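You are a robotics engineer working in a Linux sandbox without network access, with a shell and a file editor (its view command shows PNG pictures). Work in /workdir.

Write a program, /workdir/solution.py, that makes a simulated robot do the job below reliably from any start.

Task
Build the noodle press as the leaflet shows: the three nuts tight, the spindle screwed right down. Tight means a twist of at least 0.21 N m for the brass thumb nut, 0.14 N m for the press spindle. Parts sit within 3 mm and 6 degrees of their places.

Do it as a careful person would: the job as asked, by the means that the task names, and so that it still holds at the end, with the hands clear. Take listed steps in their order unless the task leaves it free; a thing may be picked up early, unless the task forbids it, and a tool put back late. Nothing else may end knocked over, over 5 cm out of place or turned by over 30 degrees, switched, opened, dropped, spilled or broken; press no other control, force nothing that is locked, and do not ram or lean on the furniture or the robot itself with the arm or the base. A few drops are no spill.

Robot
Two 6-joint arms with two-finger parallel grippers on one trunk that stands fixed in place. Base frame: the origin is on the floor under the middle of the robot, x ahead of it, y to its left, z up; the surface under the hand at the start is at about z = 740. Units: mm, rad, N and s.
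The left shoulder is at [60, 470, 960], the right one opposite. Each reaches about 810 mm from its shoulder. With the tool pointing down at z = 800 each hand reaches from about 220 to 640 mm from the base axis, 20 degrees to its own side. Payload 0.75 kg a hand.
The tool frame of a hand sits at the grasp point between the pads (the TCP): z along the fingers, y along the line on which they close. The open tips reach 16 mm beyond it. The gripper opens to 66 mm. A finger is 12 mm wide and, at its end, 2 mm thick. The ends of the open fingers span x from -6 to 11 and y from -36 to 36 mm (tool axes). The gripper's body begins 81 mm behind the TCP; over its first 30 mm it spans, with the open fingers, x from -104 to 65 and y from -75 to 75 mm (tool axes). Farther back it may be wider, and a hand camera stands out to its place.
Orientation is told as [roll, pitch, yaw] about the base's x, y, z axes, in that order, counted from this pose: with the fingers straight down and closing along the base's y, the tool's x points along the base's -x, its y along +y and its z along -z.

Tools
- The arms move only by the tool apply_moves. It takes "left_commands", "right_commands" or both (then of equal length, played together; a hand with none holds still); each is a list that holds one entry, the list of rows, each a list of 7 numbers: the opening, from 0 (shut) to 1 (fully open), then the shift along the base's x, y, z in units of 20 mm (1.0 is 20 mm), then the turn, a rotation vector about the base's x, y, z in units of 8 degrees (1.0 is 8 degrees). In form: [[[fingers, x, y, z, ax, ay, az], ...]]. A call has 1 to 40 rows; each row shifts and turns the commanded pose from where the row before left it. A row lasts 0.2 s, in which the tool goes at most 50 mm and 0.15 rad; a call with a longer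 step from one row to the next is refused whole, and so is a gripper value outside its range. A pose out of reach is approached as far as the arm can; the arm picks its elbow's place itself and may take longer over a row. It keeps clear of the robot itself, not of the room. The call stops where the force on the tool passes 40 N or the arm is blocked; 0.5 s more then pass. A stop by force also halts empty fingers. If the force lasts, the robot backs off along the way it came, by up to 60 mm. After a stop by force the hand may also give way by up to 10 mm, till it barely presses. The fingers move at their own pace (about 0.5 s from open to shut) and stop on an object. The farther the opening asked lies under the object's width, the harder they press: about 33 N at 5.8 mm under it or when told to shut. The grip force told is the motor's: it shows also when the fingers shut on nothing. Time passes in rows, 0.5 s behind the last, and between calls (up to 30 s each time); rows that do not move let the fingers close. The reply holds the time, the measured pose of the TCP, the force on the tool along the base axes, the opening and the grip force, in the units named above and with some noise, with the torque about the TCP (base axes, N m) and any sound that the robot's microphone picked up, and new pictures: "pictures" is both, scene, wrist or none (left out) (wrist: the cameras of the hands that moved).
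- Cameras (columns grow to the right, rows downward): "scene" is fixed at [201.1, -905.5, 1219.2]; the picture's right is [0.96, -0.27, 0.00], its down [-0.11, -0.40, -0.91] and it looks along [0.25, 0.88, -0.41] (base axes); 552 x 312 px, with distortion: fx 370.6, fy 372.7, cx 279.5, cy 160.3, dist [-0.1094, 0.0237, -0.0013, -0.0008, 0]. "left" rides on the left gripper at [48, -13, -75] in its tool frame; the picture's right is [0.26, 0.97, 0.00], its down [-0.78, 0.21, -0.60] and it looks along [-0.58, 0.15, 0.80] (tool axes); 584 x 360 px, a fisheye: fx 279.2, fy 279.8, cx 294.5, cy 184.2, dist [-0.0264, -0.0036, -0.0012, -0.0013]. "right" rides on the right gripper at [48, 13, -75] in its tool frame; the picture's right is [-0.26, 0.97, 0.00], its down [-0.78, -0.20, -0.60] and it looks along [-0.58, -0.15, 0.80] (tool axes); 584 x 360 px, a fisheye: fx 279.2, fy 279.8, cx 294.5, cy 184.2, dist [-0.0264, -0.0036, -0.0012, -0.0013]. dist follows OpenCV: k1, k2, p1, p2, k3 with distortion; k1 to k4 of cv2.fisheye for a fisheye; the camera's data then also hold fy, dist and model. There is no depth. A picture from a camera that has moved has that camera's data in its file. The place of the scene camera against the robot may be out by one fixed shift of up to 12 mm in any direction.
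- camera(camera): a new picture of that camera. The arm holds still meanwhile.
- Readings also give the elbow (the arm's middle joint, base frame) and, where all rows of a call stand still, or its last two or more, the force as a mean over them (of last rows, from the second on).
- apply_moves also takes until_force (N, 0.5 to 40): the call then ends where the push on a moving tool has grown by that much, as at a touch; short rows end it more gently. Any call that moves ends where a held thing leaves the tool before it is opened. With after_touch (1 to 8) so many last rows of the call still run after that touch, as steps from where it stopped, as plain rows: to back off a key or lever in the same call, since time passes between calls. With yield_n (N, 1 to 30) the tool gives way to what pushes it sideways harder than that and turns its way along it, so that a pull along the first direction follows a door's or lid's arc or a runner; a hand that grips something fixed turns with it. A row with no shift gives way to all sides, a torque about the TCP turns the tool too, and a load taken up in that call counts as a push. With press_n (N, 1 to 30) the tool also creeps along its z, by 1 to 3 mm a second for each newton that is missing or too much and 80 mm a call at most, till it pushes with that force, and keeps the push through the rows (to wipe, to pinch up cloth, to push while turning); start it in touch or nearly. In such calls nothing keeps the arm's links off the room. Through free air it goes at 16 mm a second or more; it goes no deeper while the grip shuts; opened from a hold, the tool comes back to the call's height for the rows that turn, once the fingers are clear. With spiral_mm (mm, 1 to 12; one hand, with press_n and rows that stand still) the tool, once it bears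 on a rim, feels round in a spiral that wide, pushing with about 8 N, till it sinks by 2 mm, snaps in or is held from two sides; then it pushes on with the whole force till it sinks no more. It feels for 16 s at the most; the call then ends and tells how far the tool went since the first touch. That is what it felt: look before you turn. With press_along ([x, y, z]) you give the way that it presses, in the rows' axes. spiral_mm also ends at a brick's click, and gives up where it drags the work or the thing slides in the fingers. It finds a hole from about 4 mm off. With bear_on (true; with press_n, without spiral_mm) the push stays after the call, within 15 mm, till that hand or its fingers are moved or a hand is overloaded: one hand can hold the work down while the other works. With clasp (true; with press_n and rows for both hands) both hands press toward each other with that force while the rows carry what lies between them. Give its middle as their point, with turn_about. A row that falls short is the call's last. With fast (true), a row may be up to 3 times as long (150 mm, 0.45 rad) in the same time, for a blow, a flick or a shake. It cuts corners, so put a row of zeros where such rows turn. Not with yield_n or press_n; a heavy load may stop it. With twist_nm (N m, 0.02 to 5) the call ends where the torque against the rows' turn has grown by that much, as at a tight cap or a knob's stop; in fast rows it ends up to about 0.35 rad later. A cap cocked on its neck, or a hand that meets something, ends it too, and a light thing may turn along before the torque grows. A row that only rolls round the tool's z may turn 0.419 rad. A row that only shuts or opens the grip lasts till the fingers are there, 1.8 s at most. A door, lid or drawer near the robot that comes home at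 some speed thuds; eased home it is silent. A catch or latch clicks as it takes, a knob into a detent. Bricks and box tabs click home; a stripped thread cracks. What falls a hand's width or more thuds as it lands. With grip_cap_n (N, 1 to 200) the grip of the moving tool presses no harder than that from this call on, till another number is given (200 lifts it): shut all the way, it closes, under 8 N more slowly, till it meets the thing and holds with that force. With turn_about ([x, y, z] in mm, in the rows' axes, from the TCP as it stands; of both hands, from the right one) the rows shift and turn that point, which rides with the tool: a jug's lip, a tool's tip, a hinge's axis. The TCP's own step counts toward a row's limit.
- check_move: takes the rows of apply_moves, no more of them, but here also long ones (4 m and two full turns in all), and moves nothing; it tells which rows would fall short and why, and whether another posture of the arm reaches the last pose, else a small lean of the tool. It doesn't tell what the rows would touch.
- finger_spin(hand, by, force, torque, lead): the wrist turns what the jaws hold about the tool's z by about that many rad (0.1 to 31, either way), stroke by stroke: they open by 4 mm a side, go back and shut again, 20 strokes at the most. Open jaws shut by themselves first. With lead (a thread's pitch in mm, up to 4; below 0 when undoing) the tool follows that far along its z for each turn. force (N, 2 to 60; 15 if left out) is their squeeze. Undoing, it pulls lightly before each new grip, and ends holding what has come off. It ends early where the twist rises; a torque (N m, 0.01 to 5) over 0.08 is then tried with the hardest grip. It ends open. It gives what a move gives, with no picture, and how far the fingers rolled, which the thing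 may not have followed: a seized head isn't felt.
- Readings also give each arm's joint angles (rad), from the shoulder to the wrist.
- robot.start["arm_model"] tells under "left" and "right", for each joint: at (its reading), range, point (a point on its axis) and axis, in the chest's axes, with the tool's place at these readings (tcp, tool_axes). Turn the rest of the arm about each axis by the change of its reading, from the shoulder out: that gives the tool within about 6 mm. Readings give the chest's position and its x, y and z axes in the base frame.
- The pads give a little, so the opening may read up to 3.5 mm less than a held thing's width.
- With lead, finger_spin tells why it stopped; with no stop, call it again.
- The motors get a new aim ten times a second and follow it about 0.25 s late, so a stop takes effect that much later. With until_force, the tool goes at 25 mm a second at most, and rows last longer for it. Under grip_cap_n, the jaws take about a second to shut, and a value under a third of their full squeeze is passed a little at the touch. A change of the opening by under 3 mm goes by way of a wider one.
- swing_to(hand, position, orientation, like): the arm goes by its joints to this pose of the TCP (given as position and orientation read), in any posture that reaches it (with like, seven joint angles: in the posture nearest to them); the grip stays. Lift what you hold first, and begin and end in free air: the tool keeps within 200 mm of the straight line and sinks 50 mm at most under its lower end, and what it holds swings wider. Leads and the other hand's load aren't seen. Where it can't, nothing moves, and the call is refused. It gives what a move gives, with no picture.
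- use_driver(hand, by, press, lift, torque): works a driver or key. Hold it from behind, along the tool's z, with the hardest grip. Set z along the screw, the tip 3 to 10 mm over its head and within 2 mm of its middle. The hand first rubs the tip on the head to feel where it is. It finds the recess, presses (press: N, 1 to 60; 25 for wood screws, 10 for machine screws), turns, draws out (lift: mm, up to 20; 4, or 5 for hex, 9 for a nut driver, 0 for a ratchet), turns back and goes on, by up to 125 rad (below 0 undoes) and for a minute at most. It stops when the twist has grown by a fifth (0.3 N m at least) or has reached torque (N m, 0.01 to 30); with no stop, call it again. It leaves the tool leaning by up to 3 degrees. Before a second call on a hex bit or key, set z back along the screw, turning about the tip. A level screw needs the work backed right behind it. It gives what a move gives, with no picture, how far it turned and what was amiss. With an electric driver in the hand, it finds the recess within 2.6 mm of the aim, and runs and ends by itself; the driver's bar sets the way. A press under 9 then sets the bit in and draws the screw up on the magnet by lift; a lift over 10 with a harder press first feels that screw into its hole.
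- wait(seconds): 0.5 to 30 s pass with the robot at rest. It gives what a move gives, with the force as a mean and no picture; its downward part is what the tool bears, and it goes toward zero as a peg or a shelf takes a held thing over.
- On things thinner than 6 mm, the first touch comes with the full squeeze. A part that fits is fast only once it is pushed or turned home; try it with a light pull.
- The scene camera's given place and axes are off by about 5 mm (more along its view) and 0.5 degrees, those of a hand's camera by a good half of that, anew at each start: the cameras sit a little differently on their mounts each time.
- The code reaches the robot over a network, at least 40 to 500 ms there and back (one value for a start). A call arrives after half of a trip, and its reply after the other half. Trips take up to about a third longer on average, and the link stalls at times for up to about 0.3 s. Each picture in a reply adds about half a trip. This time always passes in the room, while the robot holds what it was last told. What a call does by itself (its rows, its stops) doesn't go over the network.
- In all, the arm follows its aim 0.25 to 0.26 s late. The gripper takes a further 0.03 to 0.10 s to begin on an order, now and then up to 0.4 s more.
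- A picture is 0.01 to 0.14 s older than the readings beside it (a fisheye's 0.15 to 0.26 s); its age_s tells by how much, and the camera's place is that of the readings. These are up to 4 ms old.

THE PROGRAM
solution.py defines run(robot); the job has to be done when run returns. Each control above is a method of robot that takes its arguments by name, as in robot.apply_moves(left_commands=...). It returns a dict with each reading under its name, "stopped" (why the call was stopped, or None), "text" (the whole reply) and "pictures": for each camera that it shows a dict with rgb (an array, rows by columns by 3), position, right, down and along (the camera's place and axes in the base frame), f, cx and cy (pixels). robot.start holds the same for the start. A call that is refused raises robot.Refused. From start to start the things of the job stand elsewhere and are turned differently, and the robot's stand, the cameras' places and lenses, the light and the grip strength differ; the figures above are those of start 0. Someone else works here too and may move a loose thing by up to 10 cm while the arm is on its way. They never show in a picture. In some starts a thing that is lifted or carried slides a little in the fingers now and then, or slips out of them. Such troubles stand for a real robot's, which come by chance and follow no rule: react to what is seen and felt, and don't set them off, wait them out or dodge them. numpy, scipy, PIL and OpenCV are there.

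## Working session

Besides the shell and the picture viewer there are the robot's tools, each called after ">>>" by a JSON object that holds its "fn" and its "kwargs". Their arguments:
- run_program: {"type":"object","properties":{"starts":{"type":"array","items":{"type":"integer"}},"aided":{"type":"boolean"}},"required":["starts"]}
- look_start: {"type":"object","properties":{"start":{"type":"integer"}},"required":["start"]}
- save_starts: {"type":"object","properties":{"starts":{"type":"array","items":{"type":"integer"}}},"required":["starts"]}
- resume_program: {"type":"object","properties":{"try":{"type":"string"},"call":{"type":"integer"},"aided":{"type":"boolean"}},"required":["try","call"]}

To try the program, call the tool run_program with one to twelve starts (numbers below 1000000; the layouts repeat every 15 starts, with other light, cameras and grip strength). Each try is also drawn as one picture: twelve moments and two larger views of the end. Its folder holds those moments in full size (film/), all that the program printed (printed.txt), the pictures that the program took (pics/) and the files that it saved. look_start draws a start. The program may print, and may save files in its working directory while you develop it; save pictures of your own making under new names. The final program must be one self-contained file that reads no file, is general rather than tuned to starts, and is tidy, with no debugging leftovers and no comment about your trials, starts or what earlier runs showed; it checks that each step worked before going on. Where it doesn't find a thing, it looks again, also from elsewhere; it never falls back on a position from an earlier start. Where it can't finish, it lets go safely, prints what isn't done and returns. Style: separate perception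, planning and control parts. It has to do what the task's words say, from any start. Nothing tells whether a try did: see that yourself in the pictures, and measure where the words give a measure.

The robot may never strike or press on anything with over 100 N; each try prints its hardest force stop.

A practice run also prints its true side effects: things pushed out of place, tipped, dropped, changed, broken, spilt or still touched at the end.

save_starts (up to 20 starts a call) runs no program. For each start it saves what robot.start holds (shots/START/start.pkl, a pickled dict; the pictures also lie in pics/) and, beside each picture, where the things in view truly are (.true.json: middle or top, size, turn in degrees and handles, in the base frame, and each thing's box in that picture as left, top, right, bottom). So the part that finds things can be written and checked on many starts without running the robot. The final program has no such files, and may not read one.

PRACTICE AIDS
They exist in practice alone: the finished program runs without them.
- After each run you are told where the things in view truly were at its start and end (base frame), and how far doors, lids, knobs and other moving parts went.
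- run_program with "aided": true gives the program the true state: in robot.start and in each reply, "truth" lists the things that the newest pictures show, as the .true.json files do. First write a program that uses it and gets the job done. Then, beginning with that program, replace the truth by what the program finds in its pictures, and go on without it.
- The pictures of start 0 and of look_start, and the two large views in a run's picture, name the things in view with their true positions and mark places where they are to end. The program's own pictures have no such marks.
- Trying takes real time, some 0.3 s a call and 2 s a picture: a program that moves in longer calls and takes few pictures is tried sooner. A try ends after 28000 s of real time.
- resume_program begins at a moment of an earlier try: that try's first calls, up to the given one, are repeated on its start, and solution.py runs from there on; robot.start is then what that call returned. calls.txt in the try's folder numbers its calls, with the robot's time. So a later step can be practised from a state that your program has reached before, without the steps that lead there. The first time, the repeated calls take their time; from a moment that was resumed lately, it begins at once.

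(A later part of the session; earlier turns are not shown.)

```bash
cd /workdir && ls && wc -l src/* && cat src/60_job.py
```

```text
bak
dev
pics
runs
shots
solution.py
src
start0
tools
view
    19 src/00_head.py
   217 src/10_geometry.py
   203 src/20_models.py
   237 src/30_view.py
    38 src/31_sweep.py
   141 src/32_ground.py
   187 src/34_parts.py
   183 src/36_scene.py
   470 src/40_planning.py
    87 src/42_drag.py
   223 src/50_control.py
   492 src/60_job.py
  2497 total


# ======================================================================================
# The job
# ======================================================================================

# Places from which the left hand looks at the table, as x, y, z, lean and roll; the right hand's are their mirror images.
STATIONS = [(500, 560, 980, 0.1, 1.4), (420, 560, 980, -0.15, 2.0), (520, 400, 980, 0.35, 2.7), (430, 300, 1000, 0.0, 1.4),
            (290, 390, 1000, -0.15, 0.0), (560, 210, 990, 0.45, -2.7), (400, 10, 990, 0.45, -2.7), (390, 130, 1000, 0.0, -1.4),
            (270, 170, 1000, -0.15, 0.0)]
PARKED = (330, 420, 1030, 0.0, 0.0)
PATIENCE = 22
# The places at which a part is tried in its seat, as steps away from the shoulder and sideways; a push drifts outward.
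PECKS = np.array(sorted(grid(span(4, 2), span(3.4, 1.7), [0]), key=length)[:13]) - 0.5 * X

# The heights are those of the part's underside above the table when it is home, and of the TCP above that underside.
# A stroke ends where the twist has grown by `stop`; `tight` is the twist that the task asks for.
Thread = collections.namedtuple("Thread", "pitch home tcp width opening period lift stop tight")
THREADS = {NUT: Thread(1.25, 135.0, 21.0, 28.0, 48.0, 0.1, 8.0, 0.19, 0.21),
           SPINDLE: Thread(1.5, 122.0, 58.0, 21.8, 38.0, np.pi, 29.0, 0.145, 0.14)}
AIMED_TWIST, TWIST_DOUBT = 0.32, 0.06


def station_pose(hand, x, y, z, lean, roll):
    return outward(hand, np.array([x, y * SIDE[hand], z], float), lean, roll * SIDE[hand])


class Job:
    def __init__(self, robot):
        self.arms = {hand: Arm(robot, hand) for hand in HANDS}
        self.scene = self.planner = self.focus = None
        self.tight, self.surveys, self.drags, self.burdened = [], 0, 0, 0

    # ---------------------------------------------------------------- getting about

    def rows_to(self, arm, tool):
        """Rows that take a hand to a pose by a clear way, once the other arm is out of it."""
        end = arm.calibration.joints(tool)
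        if end is None:
            raise Setback("a pose lies out of reach")
        rows, arm.parked = [], False
        for q in route(self.scene, arm.calibration, arm.goal, end, max(arm.opening, arm.width), arm.load, arm.in_hand):
            rows += arm.rows_along(arm.path_through([q])) if abs(q - arm.goal).max() > 1e-6 else []
        return rows

    def park(self, arm):
        if not arm.parked:
            arm.travel(self.rows_to(arm, station_pose(arm.hand, *PARKED)))
            arm.parked = True

    def call_up(self, hand, opening):
        """Gives the table over to one arm, and opens its fingers."""
        self.park(self.arms[HANDS[hand == HANDS[0]]])
        arm = self.arms[hand]
        arm.opening = opening
        return arm

    def withdraw(self, arm, opening, part):
        """Lets go of a part and draws the fingers off it."""
        arm.set_opening(opening)
        arm.load = None
        arm.go(arm.rows_line(hover_over(arm.aim, part), pace=10), hold=2)

    # ---------------------------------------------------------------- looking

    def tour(self):
        """Views of the whole table from both hands, each time from slightly other places."""
        if self.scene:
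            for arm in self.arms.values():
                self.park(arm)
        other = np.array([25 * math.sin(2.1 * self.surveys), 30 * math.sin(4 * self.surveys), 0, 0, 0])
        self.surveys += 1
        views = []
        for pair in zip(STATIONS, STATIONS[::-1]):
            rows = {}
            for arm, station in zip(self.arms.values(), pair):
                arm.opening, arm.parked = FULL_OPENING, False
                q = backward(arm.hand, station_pose(arm.hand, *(station + other)))
                rows[arm] = arm.rows_along(arm.path_through([q])) + [arm.row()]
            if play(rows):
                raise Setback("the arms were stopped while looking round")
            views += [arm.look() for arm in rows]
        return views

    def glance(self, point):
        """A few views of one place from the nearest hand."""
        arm = self.call_up(nearest_hand(point), FULL_OPENING)

        def remoteness(station):
            view = preview(arm.calibration, station_pose(arm.hand, *station), FULL_OPENING)
            shown = view.shows(view.project(point + circle(6) * 15)).mean()
            return length(point - view.eye) / max(0.05, unit(point - view.eye) @ view.pose[:3, 2]) ** 3 / (shown + 0.1)

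        views = []
        for station in sorted(sorted(STATIONS, key=remoteness)[:4], key=lambda station: station[4]):
            arm.travel(self.rows_to(arm, station_pose(arm.hand, *station)))
            views.append(arm.look())
        return views

    def survey(self):
        if self.scene is None:
            self.scene = Scene(self.tour())
            self.planner = Planner(self.scene, {hand: arm.calibration for hand, arm in self.arms.items()})
        else:
            self.scene.review(self.tour(), self.planner.likely_places())

    def find_foot_in(self, view):
        scene = self.scene
        if scene.track_foot([view]) < FAINTLY_SEEN and len(view.edges(scene.foot, scene.things)[0]) > 80:
            raise Setback("the press foot is not where it was")

    # ---------------------------------------------------------------- taking and putting

    def take(self, arm, carry):
        part, grip = carry.part, carry.grip
        part.T, self.focus = carry.take.T, carry.part.middle
        arm.settle(self.rows_to(arm, hover_over(part.T @ grip.tool, part)), rounds=1)
        for _ in range(3):
            before = part.middle
            if self.scene.track_part([arm.look()], part) < FAIRLY_SEEN:
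                self.scene.refute(part)
                raise Setback("the %s does not lie as it did" % part.kind.name)
            if part.T[:3, 2] @ carry.take.T[:3, 2] < 0:
                raise Setback("the %s lies the other way up" % part.kind.name)
            arm.settle(arm.rows_line(hover_over(part.T @ grip.tool, part)), tolerance=1.2, rounds=2)
            if length(part.middle - before) < 5:
                break
        arm.go(arm.rows_line(shifted(part.T @ grip.tool, -Z), pace=8), hold=3)
        if length(arm.miss[3:5]) > 2.5 or arm.miss[5] > 2.5:
            arm.nestle(2)
        if part.kind is HOLDER:
            arm.go(arm.rows_line(shifted(arm.aim, -Z * 3.5), pace=2), hold=1)
        if not arm.close_on(grip.width):
            self.withdraw(arm, carry.take.opening, part)
            self.scene.refute(part)
            raise Setback("the fingers missed the %s" % part.kind.name)
        arm.load, arm.in_hand = part, inverse(grip.tool)

    def rows_lift(self, arm):
        """Rows that lift the load off any peg; first it is drawn out from under the holder, or levelled so as not to jam on the rods."""
        T, kind, rows = arm.aim @ arm.in_hand, arm.load.kind, []
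        outward = (carried(T, kind.middle) - self.scene.foot.middle) * [1, 1, 0]
        on_press, beyond = length(outward) < FOOT_RADIUS - 10, FOOT_RADIUS + kind.reach - length(outward)
        if self.scene.mounted(HOLDER) and T[2, 3] < BOARD_Z + 30 and beyond > 0:
            rows, on_press = arm.rows_up(12) + arm.rows_line(shifted(arm.aim, unit(outward) * beyond)), False
            T = arm.aim @ arm.in_hand
        elif on_press and kind in SNUG_PARTS and 0.03 < tilt_of(T) < 0.35 and arm.reaches(levelled(kind, T) @ inverse(arm.in_hand)):
            T = levelled(kind, T)
            rows = arm.rows_line(T @ inverse(arm.in_hand), pace=4)
        return rows + arm.rows_up((TABLE_Z + ROD_TOP + 14 if on_press else BOARD_Z + 36) - carried(T, kind.hull)[:, 2].min())

    def sight_load(self, arm):
        """Looks at the load, and measures how it sits in the fingers; returns the view, and whether it showed the load."""
        view, part = arm.look(), arm.load
        part.T = view.tool @ arm.in_hand
        seen = self.scene.track_held(view, part, arm.in_hand) > FAINTLY_SEEN
        if seen:
            arm.in_hand = inverse(view.tool) @ part.T
        part.T = view.tool @ arm.in_hand
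        return view, seen

    def set_down(self, arm, spot, width):
        """Sets the load on the ground in the pose given."""
        part = arm.load
        arm.settle(self.rows_lift(arm) + self.rows_to(arm, shifted(spot, Z * 24) @ inverse(arm.in_hand)), rounds=1)
        self.focus = spot[:3, 3]
        self.sight_load(arm)
        tool = squared_up(part.T, spot, 0) @ inverse(arm.in_hand)
        if hand_shape(round(width)).headroom(tool, self.scene.boards) < -5.0:
            raise Setback("the %s has swung too far in the fingers" % part.kind.name)
        arm.settle(arm.rows_line(shifted(tool, Z * 12)), tolerance=1.5, rounds=2)
        arm.go(arm.rows_line(shifted(tool, -Z * 3), pace=4), hold=3)
        if arm.miss[5] > 13:
            raise Setback("the %s does not get down to the ground" % part.kind.name)
        part.T = tool @ arm.in_hand
        self.withdraw(arm, width + 2 * RELEASE_GAP + 4, part)
        if self.scene.track_part([arm.look()], part) < FAINTLY_SEEN:
            raise Setback("the %s did not stay where it was set down" % part.kind.name)

    def over_seat(self, arm, step, key, height):
        """The tool pose that holds the load over its seat, with its underside at that height above the table."""
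        T = squared_up(arm.aim @ arm.in_hand, self.planner.seat_pose(step, key), seat_spokes(step))
        return T @ pose(p=Z * (height - step.rest)) @ inverse(arm.in_hand)

    def sight_seat(self, arm, step, key):
        """Looks at the load and its seat; returns the twist that would bring the one into the other."""
        view, seen = self.sight_load(arm)
        if not seen:
            raise Setback("the %s is not seen in the fingers" % arm.load.kind.name)
        self.find_foot_in(view)
        for guide in self.scene.mounted(step.guide):
            self.scene.track([view], guide, IN_ITS_SEAT, 2.0)
        return twist_between(arm.load.T, squared_up(arm.load.T, self.planner.seat_pose(step, key), seat_spokes(step)))

    def line_up(self, arm, step, key, height):
        """Brings the load over its seat till the picture shows it near."""
        for _ in range(4):
            gap = self.sight_seat(arm, step, key)
            if length(gap[3:5]) < 4.5 and length(gap[:3]) < 0.06:
                return
            if length(gap[:2]) > 0.5:
                raise Setback("the %s has swung too far in the fingers" % arm.load.kind.name)
            arm.settle(arm.rows_line(self.over_seat(arm, step, key, height)), tolerance=1.0, rounds=2)

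    def enter(self, arm, step, key, grip):
        """Gets the load's first millimetres into its seat, trying places round about where it is blocked."""
        aim_off = np.zeros(3)
        for peck in PECKS:
            self.line_up(arm, step, key, step.entry + LOOKING_GAP)
            if tilt_of(arm.in_hand @ grip.tool) > 0.12:
                T = self.over_seat(arm, step, key, step.rest) @ arm.in_hand
                self.planner.check_room(arm.hand, arm.load, Grip(inverse(arm.in_hand), grip.width), step, T)
            aside = aim_off if step.kind is DISH else peck @ arm.outwards
            arm.settle(arm.rows_line(shifted(self.over_seat(arm, step, key, step.entry + 7), aside), pace=6), tolerance=0.6, rounds=4)
            if self.push_in(arm, step, key):
                return
            aim_off = np.clip(aim_off + 0.6 * (self.planner.seat_pose(step, key) - arm.load.T)[:3, 3] * [1, 1, 0], -4, 4)
            arm.go(arm.rows_up(step.probe + LOOKING_GAP, pace=6), hold=2)
        raise Setback("the %s does not go into its place" % step.kind.name)

    def push_in(self, arm, step, key):
        """Pushes the load down, wiggling it while it is caught on the way in; tells whether it has entered."""
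        arm.go(arm.rows_line(shifted(arm.aim, -Z * (7 + step.probe)), pace=3), hold=2)
        for radius in (3.5, 5.0, 6.0):
            if arm.miss[5] > 4.5 and step.kind is not DISH:
                arm.go(arm.rows_wiggle(radius), hold=2)
            self.sight_seat(arm, step, key)
            depths = entry_depths(step, arm.load.T, self.planner.seat_pose(step, key))
            if depths.min() > 3.0 or depths.max() < 1.3 or arm.miss[5] < 4.5:
                break
        return depths.min() > 3.0

    def lower(self, arm, step, key, drop):
        """Slides the load down its guide, a stretch at a time, as far as it goes with a light push."""
        first, last = step.entry - step.probe, step.rest + (drop or -2.5)
        for height in np.linspace(first, last, 2 + int((first - last) / 18))[1:] if step.rest < first else ():
            if step.kind is CUP and height < step.rest + 6:
                arm.settle(arm.rows_line(self.over_seat(arm, step, key, step.rest + 6), pace=9), tolerance=0.8, rounds=2)
            arm.go(arm.rows_line(self.over_seat(arm, step, key, height), pace=9), hold=2)
            for radius in (4.0, 5.5):
                if arm.miss[5] > 7:
                    arm.go(arm.rows_wiggle(radius), hold=2)
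            if arm.miss[5] > 12:
                break
        arm.ease_off()

    def mount(self, arm, step, put, grip):
        """Puts the load into its seat."""
        part, key = arm.load, put.seat
        above = max(step.entry, ROD_TOP) + LOOKING_GAP
        arm.settle(self.rows_lift(arm) + self.rows_to(arm, shifted(put.T, Z * (above - step.rest)) @ inverse(arm.in_hand)), rounds=1)
        self.focus = self.scene.foot.middle
        if step.entry < ROD_TOP:
            self.line_up(arm, step, key, above)
            arm.settle(arm.rows_line(self.over_seat(arm, step, key, step.entry + LOOKING_GAP)), rounds=1)
        self.enter(arm, step, key, grip)
        self.lower(arm, step, key, put.drop)
        part.T = arm.tool @ arm.in_hand
        self.withdraw(arm, grip.width + 2 * RELEASE_GAP, part)
        self.check_seat(arm, part, step, key)

    def check_seat(self, arm, part, step, key):
        view, released = arm.look(), part.T
        part.T = squared_up(released, self.planner.seat_pose(step, key), seat_spokes(step))
        self.find_foot_in(view)
        seat = squared_up(released, self.planner.seat_pose(step, key), seat_spokes(step))
        score = self.scene.track_seated(view, part, seat, max(0, released[2, 3] - seat[2, 3]) + 6)
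        if score < FAINTLY_SEEN or not self.adopt(part, step, seat):
            raise Setback("the %s does not sit in its place" % part.kind.name)

    def adopt(self, part, step, seat):
        """Counts a part as mounted if it lies in the seat."""
        if part.kind is not step.kind or not sits(step, part.T, seat):
            return False
        T = squared_up(part.T, seat, seat_spokes(step))
        part.T = shifted(T, (part.T - T)[:3, 3] * [1, 1, 0] * (step.entry < ROD_TOP))
        self.scene.loose.remove(part)
        self.scene.foot.riders.append(part)
        return True

    def carry_out(self, carry):
        """Takes a part and puts it down; the way of holding it counts as a failure till that has worked."""
        way = carry.part.kind, carry.hand, carry.grip.lean
        self.planner.failures[way] += 1
        arm = self.call_up(carry.hand, carry.take.opening)
        self.take(arm, carry)
        if carry.step is SET_DOWN:
            self.set_down(arm, carry.put.T, carry.grip.width)
        else:
            self.mount(arm, carry.step, carry.put, carry.grip)
        self.planner.failures[way] -= 1
        print("The %s hand has %s." % (carry.hand, ("set a %s aside" if carry.step is SET_DOWN else "put a %s in its place") % carry.part.kind.name))

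    # ---------------------------------------------------------------- drawing the foot nearer

    def draw_foot(self, drag):
        arm, foot, rod = self.call_up(drag.hand, 40.0), self.scene.foot, RODS[drag.rod]
        self.focus, self.drags = foot.middle, self.drags + 1
        rise = Z * (TABLE_Z + ROD_TOP + 36 - drag.tool[2, 3])
        expected = (foot.T @ rod)[:3, 3]
        arm.settle(self.rows_to(arm, shifted(drag.tool, rise)), rounds=1)
        self.find_foot_in(arm.look())
        pin = (foot.T @ rod)[:3, 3]
        tool = shifted(drag.tool, (pin - expected) * [1, 1, 0])
        arm.settle(arm.rows_line(shifted(tool, rise)), tolerance=1.5, rounds=2)
        arm.go(arm.rows_line(tool), hold=2)
        arm.set_opening(0)
        held = arm.width > 3
        moved = self.pull(arm, tool, drag.shift) if held else np.zeros(3)
        arm.set_opening(40.0)
        arm.go(arm.rows_line(shifted(arm.aim, rise)), hold=2)
        turn = trailed(foot.T[:2, 3], pin[:2], moved[None, :2])[1][0]
        if self.scene.follow_foot(arm.look(), rod, pin + moved, turn) < FAINTLY_SEEN or not held:
            raise Setback("the press foot did not follow the hand")

    def pull(self, arm, tool, shift):
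        """Draws a held rod along, leading it by as much as the soft arm lags; returns how far it came."""
        moved, lag = np.zeros(3), np.zeros(3)
        for _ in range(9):
            if (shift - moved) @ unit(shift) < 5:
                break
            stretch = unit(shift - moved) * min(40.0, length(shift - moved))
            arm.go(arm.rows_line(shifted(tool, moved + stretch + lag), pace=7), hold=2)
            moved, lag = (arm.tool - tool)[:3, 3] * [1, 1, 0], -arm.miss[3:] * [1, 1, 0]
            lag = unit(lag) * min(length(lag), DRAG_LAG)
        arm.go(arm.rows_line(shifted(tool, moved)) + arm.rows_dither())
        return moved

    # ---------------------------------------------------------------- screwing

    def sight_screw(self, arm, part):
        """Looks at a nut or the spindle; returns how far it still is above its home."""
        view, foot, home = arm.look(), self.scene.foot, THREADS[part.kind].home
        self.find_foot_in(view)
        local = inverse(foot.T) @ part.T
        lowest = foot.T @ shifted(local, Z * (home - local[2, 3]))
        if self.scene.track_screw(view, part, lowest) < FAINTLY_SEEN:
            foot.riders.remove(part)
            raise Setback("the %s is not on its thread" % part.kind.name)
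        return (inverse(foot.T) @ part.T)[2, 3] - home

    def screw(self, part):
        """Turns a nut or the spindle home and tightens it."""
        thread = THREADS[part.kind]
        hand, tool = self.planner.turning_pose(part, thread)
        arm = self.call_up(hand, thread.opening)
        self.focus = self.scene.foot.middle
        arm.settle(self.rows_to(arm, hover_over(tool, part)), rounds=1)
        left = self.sight_screw(arm, part)
        for _ in range(3):
            tool = self.planner.turning_pose(part, thread, [hand])[1]
            arm.settle(arm.rows_along(arm.path_through([arm.calibration.joints(hover_over(tool, part))])), tolerance=1.0)
            self.straddle(arm, arm.rows_line(tool, pace=8))
            twist = self.tighten(arm, thread) if self.turn_home(arm, thread, left) else 0.0
            self.withdraw(arm, thread.opening, part)
            left = self.sight_screw(arm, part)
            if left < 3.2 and twist >= thread.tight + TWIST_DOUBT:
                print("A %s is home, tightened with %.2f N m." % (part.kind.name, twist))
                self.tight.append(part)
                return
        self.scene.foot.riders.remove(part)
        self.scene.loose.append(part)
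        raise Setback("the %s does not go home" % part.kind.name)

    def straddle(self, arm, rows):
        """Brings the open fingers round a screw's head."""
        arm.go(rows + [arm.row()] + arm.rows_rest())
        if length(arm.miss[3:5]) > 3.0 or abs(arm.miss[5]) > 2.8:
            arm.nestle(3)

    def turn_home(self, arm, thread, left):
        """Turns stroke by stroke till the twist rises, and tells whether it did; ends with open fingers at a stroke's start."""
        met = False
        while not met and left > -5 and arm.close_on(thread.width):
            first, goal, trim = arm.roll, arm.goal, arm.trim
            stroke = first + ROLL_LIMIT - 0.1
            free = min(stroke, max(0.0, left - 1.5) / thread.pitch * TURN)
            arm.go(arm.rows_line(shifted(arm.aim, -Z * (6.0 if left > 7 else 3.0))))
            rows = (arm.rows_roll(free) if free else []) + (arm.rows_roll(stroke - free, 0.2) if free < stroke else [])
            stopped = play({arm: rows}, twist_nm=thread.stop)
            if stopped and "torque" not in stopped:
                raise Setback("the %s arm was %s" % (arm.hand, stopped))
            met, arm.goal, arm.trim = bool(stopped), np.r_[goal[:5], arm.goal[5]], trim
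            sink = (first - arm.roll) / TURN * thread.pitch
            arm.go(arm.rows_rest())
            arm.set_opening(thread.opening)
            back = (ROLL_LIMIT - 0.1 - arm.roll) // thread.period * thread.period
            lift = thread.lift * (back > 0)
            rows = arm.rows_line(shifted(arm.aim, Z * (lift - min(sink, max(left, 0.0)))), pace=12) + arm.rows_rest() + arm.rows_roll(-back)
            self.straddle(arm, rows + (arm.rows_line(shifted(arm.aim, -Z * lift), pace=12) if lift else []))
            left -= sink
        return met

    def tighten(self, arm, thread):
        """Winds on a little at a time while the grip holds; returns the twist that the screw bore, beyond the wrist's own friction."""
        arm.go(arm.rows_roll(0.06), hold=3)
        friction, twist = max(arm.twist, 0.0), 0.0
        if arm.close_on(thread.width):
            while twist < AIMED_TWIST and arm.roll > 0.3 - ROLL_LIMIT and arm.width > thread.width - 2.8:
                arm.go(arm.rows_roll(np.clip(0.6 * (AIMED_TWIST - twist), 0.04, 0.15), 0.08), hold=3)
                twist = max(twist, arm.twist - friction)
        return twist

    # ---------------------------------------------------------------- the order of things

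    def next_step(self):
        """Does the next piece of the job."""
        scene, planner = self.scene, self.planner
        for step in STEPS:
            seats = planner.open_seats(step)
            slack = [part for part in scene.mounted(step.kind) if step.kind in THREADS and part not in self.tight]
            if seats or slack:
                break
        if scene.missing and self.surveys < 3 or seats and not any(part.kind is step.kind for part in scene.loose):
            self.focus, scene.refuted = None, []
            raise Setback("not found: " + ", ".join(kind.name for kind in scene.missing))
        drag = next_drag(planner, np.inf if self.drags else 720.0)
        carry = clearing_carry(planner, drag) if drag else planner.next_carry(step) if seats else None
        if carry:
            self.carry_out(carry)
        elif drag:
            self.draw_foot(drag)
        else:
            self.screw(slack[0])

    def free_hand(self, arm):
        """Empties a hand after a setback and lifts it clear."""
        part = arm.load
        arm.rewind()
        held = part and arm.width > 1.0
        self.burdened += bool(held)
        if held and self.burdened < 4:
            part.T, width = arm.tool @ arm.in_hand, arm.width
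            self.set_down(arm, self.planner.spot_for_load(arm.hand, part, Grip(inverse(arm.in_hand), width, 0)), width)
        elif not arm.parked:
            if held:
                arm.feel_down(carried(arm.tool @ arm.in_hand, part.kind.hull)[:, 2].min() - TABLE_Z + 5)
            if part:
                self.scene.loose.remove(part)
                arm.load, self.focus = None, arm.tool[:3, 3] * [1, 1, 0] + Z * BOARD_Z
            arm.set_opening(max(arm.opening, arm.width + 10))
            lifted = raised(arm.calibration, arm.goal, 40)
            arm.go(arm.rows_along(arm.path_through([arm.goal if lifted is None else lifted])))

    def recover(self):
        """Empties the hands and looks anew, first at the place of the trouble, then everywhere."""
        if self.scene:
            for arm in self.arms.values():
                self.free_hand(arm)
        focus, self.focus, self.burdened = self.focus, None, 0
        if focus is not None:
            self.scene.review(self.glance(focus), self.planner.likely_places(), focus, 190.0)
        if focus is None or self.scene.missing:
            self.survey()
        for (step, seat), part in itertools.product(self.planner.next_seats(), list(self.scene.loose)):
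            self.adopt(part, step, seat)

    def undone(self):
        mounted = self.scene.foot.riders if self.scene else []
        return ["%s a %s" % (verb, kind.name) for verb, kinds, done in (("place", PARTS, mounted), ("tighten", THREADS, self.tight))
                for kind in kinds for _ in range(kind.count - sum(part.kind is kind for part in done))]

    def run(self):
        """Works on till the job is done, or till it has not got any further for a long while."""
        action, least, patience = self.recover, np.inf, PATIENCE
        while self.undone() and patience:
            try:
                action()
                action = self.next_step
            except (Setback, ArithmeticError, ValueError) as setback:
                print("Setback:", setback)
                action = self.recover
            left = len(self.undone())
            least, patience = min(least, left), PATIENCE if left < least else patience - 1
        self.finish()

    def finish(self):
        """Leaves both hands empty and clear of the press, and tells how the job stands."""
        for arm in self.arms.values() if self.scene else ():
            for attempt in range(5):
                try:
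                    if attempt or self.undone():
                        self.free_hand(arm)
                    self.park(arm)
                    break
                except Setback as setback:
                    print("While clearing the %s hand: %s" % (arm.hand, setback))
        print("Not done: " + "; ".join(self.undone()) if self.undone() else "The noodle press is built.")


def run(robot):
    Job(robot).run()
```

```bash
cd /workdir && cat src/00_head.py src/50_control.py
```

```text
"""Builds the noodle press: perception, planning and control, then the job itself."""

import collections
import functools
import itertools
import math

import cv2
import numpy as np
from scipy.spatial import ConvexHull, cKDTree
from scipy.spatial.transform import Rotation

cv2.setNumThreads(1)


class Setback(Exception):
    """A step did not work out; the job looks again and tries anew."""




# ======================================================================================
# Control: rows for soft arms
# ======================================================================================

FRICTION_LAG = np.array([5, 10, 8.5, 2.5, 2.5, 5.5]) * 1e-3
DITHER = np.outer([2, -2, 1.5, -1.5, 1, -1, 0], FRICTION_LAG * [1, 1, -1, 1, -1, 1])
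ROW_TURN, ROW_SHIFT, ROW_ROLL, ROWS_PER_CALL = 0.14, 46.0, 0.41, 40


def sag(q):
    """How far the joints hang below their command under the arm's own weight."""
    fore = q[1] + q[2]
    hand = math.sin(fore) * math.cos(q[4]) + math.cos(fore) * math.sin(q[4]) * math.cos(q[3])
    elbow = 5.0 * math.sin(fore) + 0.9 * hand
    return np.array([0, 8.4 * math.sin(q[1] + ELBOW_BEND) + elbow, elbow, 0, 0, 0]) * 2e-3


def eased(count):
    t = np.arange(1, count + 1) / count
    return t if count < 3 else 0.4 * t + 0.3 * (1 - np.cos(np.pi * t))


class Arm:
    """One arm. `goal` is where its joints are meant to be, `q` where they were read, `twist` the torque against driving a screw."""

    def __init__(self, robot, hand):
        self.robot, self.hand = robot, hand
        self.calibration = Calibration(hand, robot.start)
        self.opening, self.load, self.in_hand, self.parked = FULL_OPENING, None, None, False
        self.read(robot.start)
        self.rebase()

    def read(self, reply):
        self.q = joint_reading(reply, self.hand)
        self.width = reply[self.hand + "_gripper_width"]
        self.twist = -float(np.dot(reply[self.hand + "_wrist_torque"], pose_reading(reply, self.hand)[:3, 2]))

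    def rebase(self, limp=False):
        """Takes up the command where a stop has left it."""
        self.goal, self.trim = self.q, np.zeros(6)
        self.command = forward(self.hand, self.q if limp else self.q - sag(self.q))[2]
        self.sent = self.goal, self.command

    def rewind(self):
        """Forgets rows that were made but never sent."""
        self.goal, self.command = self.sent

    @property
    def tool(self):
        return self.calibration.tool(self.q)

    @property
    def aim(self):
        return self.calibration.tool(self.goal)

    @property
    def roll(self):
        """The last joint's goal, which falls as a screw is driven home."""
        return SIDE[self.hand] * self.goal[5]

    @property
    def outwards(self):
        """The level directions away from the shoulder and across that, and the upward one."""
        return rot_z(heading(self.aim[:3, 3] - SHOULDER[self.hand])).T

    @property
    def miss(self):
        return twist_between(self.aim, self.tool)

    def reaches(self, tool):
        return self.calibration.joints(tool) is not None

    def row(self, twist=np.zeros(6)):
        self.command = nudged(self.command, twist)
        return np.r_[self.opening / FULL_OPENING, twist[3:] / 20, np.degrees(twist[:3]) / 8].tolist()

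    def rows_toward(self, q):
        """Rows to the command that holds the joints at q; it is kept in reach, since the robot would cut it short."""
        trimmed = backward(self.hand, nudged(forward(self.hand, q - sag(q))[2], self.trim))
        twist = twist_between(self.command, forward(self.hand, np.clip(q if trimmed is None else trimmed, *JOINT_RANGE))[2])
        count = 1 + int(max(length(twist[:3]) / ROW_TURN, length(twist[3:]) / ROW_SHIFT))
        return [self.row(twist / count) for _ in range(count)]

    def rows_along(self, path):
        """Rows that lead each joint along the path by as much as its friction holds it back."""
        rows = []
        for q in path:
            rows += self.rows_toward(q + FRICTION_LAG * np.clip((q - self.goal) / 0.002, -1, 1))
            self.goal = q
        return rows

    def rows_rest(self):
        """Rows that drop that lead, so that a shake leaves the joints where they are."""
        return self.rows_toward(self.goal)

    def rows_dither(self):
        """Rows that shake the joints free of their friction."""
        return [row for offset in DITHER for row in self.rows_toward(self.goal + offset)] + [self.row()]

    def rows_wiggle(self, radius):
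        """Rows that rub the load round while it bears on something, against the outward push that comes with bearing."""
        rows = self.rows_rest()
        centre = self.command[:3, 3] - self.outwards[0] * 0.25 * max(0.0, self.miss[5])
        for t in np.linspace(0, 1, 13)[1:]:
            point = centre + radius * math.sin(np.pi * t) ** 0.6 * rot_z(2 * TURN * t)[:, 0]
            rows.append(self.row(np.r_[0, 0, 0, point - self.command[:3, 3]]))
        return rows

    def path_through(self, stations):
        """Evenly paced joint angles from the goal through the stations."""
        corners = np.array([self.goal, *stations])
        fine = np.concatenate([np.linspace(a, b, 8, endpoint=False) for a, b in zip(corners, corners[1:])] + [corners[-1:]])
        poses = [forward(self.hand, q)[2] for q in fine]
        steps = np.array([twist_between(a, b) for a, b in zip(poses, poses[1:])])
        time = np.r_[0, np.cumsum(np.maximum(length(steps[:, :3]) / 0.095, length(steps[:, 3:]) / 32) + 1e-6)]
        moments = eased(int(time[-1]) + 1) * time[-1]
        return np.stack([np.interp(moments, time, column) for column in fine.T], 1)

    def path_to(self, target, pace):
        """Joint angles along the straight line to a tool pose."""
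        start = self.aim
        twist = twist_between(start, target)
        count = 1 + int(max(length(twist[:3]) / 0.06, length(twist[3:]) / pace))
        path = [self.calibration.joints(nudged(start, twist * t)) for t in eased(count)]
        if any(q is None for q in path):
            raise Setback("a pose lies out of reach")
        return path

    def rows_line(self, target, pace=16.0):
        return self.rows_along(self.path_to(target, pace))

    def rows_up(self, rise, pace=12.0):
        """Rows that lift the tool straight up, as far as the arm reaches."""
        path = [self.calibration.joints(shifted(self.aim, Z * rise * t)) for t in eased(1 + int(rise / pace))] if rise > 0 else []
        return self.rows_along(itertools.takewhile(lambda q: q is not None and q[2] > 0.3, path))

    def go(self, rows, hold=0):
        """Plays rows that nothing is meant to stop."""
        stopped = play({self: rows + [self.row()] * hold})
        if stopped:
            raise Setback("the %s arm was %s" % (self.hand, stopped))

    def travel(self, rows):
        """Plays rows through free air, where a wide miss tells that the command is not what it was thought to be."""
        self.go(rows, hold=1)
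        if length(self.miss[3:]) > 25:
            self.rebase()

    def ease_off(self):
        """Takes back most of a downward push, with no lead that would lift the load."""
        q = self.calibration.joints(shifted(self.aim, Z * (self.miss[5] - 4)))
        if self.miss[5] > 6 and q is not None:
            self.goal = q
            self.go(self.rows_rest(), hold=1)

    def feel_down(self, farthest):
        """Sinks till the tool or its load meets something."""
        count = 1 + int(farthest / 5)
        play({self: [self.row(np.r_[0, 0, 0, -Z * farthest / count]) for _ in range(count)]}, until_force=12)
        self.rebase(limp=True)

    def settle(self, rows=(), tolerance=0.6, rounds=3):
        """Plays the rows, then trims the command till the readings meet the goal."""
        rows = list(rows)
        for _ in range(rounds):
            self.go(rows + self.rows_dither())
            miss, rows = self.miss, []
            aside = miss[3:] + (np.cross(miss[:3], self.tool[:3, :3] @ self.in_hand[:3, 3]) if self.load else 0)
            if length(aside[:2]) < tolerance and abs(miss[5]) < 1.5 + tolerance and length(miss[:3]) < 0.012 * tolerance:
                break
            limit = np.repeat([0.05, 12.0], 3)
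            self.trim = np.clip(self.trim - miss * [0.8, 0.8, 0.8, 1, 1, 0.7], -limit, limit)

    def nestle(self, rounds):
        """Settles where the fingers may touch something, and forgets the trim that this took."""
        trim = self.trim
        self.settle(tolerance=1.4, rounds=rounds)
        self.trim = trim

    def set_opening(self, opening):
        self.opening = min(max(opening, 0.0), FULL_OPENING)
        self.go([self.row()])

    def close_on(self, width):
        """Shuts the fingers, and tells whether they hold something of that width."""
        self.set_opening(0)
        return self.holds(width)

    def holds(self, width):
        return max(1.0, width - 4.5) < self.width < width + 3.0

    def rows_roll(self, angle, pace=ROW_ROLL):
        """Rows that turn the last joint alone; a positive angle drives a screw home."""
        count = 1 + int(abs(angle) / pace)
        self.goal = self.goal + [0, 0, 0, 0, 0, -SIDE[self.hand] * angle]
        return [self.row(np.r_[self.command[:3, 2] * angle / count, 0, 0, 0]) for _ in range(count)]

    def look(self):
        picture = self.robot.camera(camera=self.hand)["pictures"][self.hand]
        return View(picture, self.calibration, self.q, self.width)


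def play(rows, **options):
    """Sends the rows of one or both arms; returns why they were stopped, or None."""
    robot, count = next(iter(rows)).robot, max(len(r) for r in rows.values())
    rows = {arm: r + [arm.row()] * (count - len(r)) for arm, r in rows.items()}
    for first in range(0, count, ROWS_PER_CALL):
        commands = {arm.hand + "_commands": [r[first:first + ROWS_PER_CALL]] for arm, r in rows.items()}
        try:
            reply = robot.apply_moves(**commands, **options)
        except robot.Refused as refusal:
            reply = {**robot.wait(seconds=0.5), "stopped": "refused: %s" % refusal}
        stopped = reply["stopped"] or ("led out of its reach" if "out of reach" in reply["text"] else None)
        for arm in rows:
            arm.read(reply)
            arm.sent = arm.goal, arm.command
            if stopped:
                arm.rebase(limp="now the measured one" in stopped)
        if stopped:
            return stopped
    return None
```

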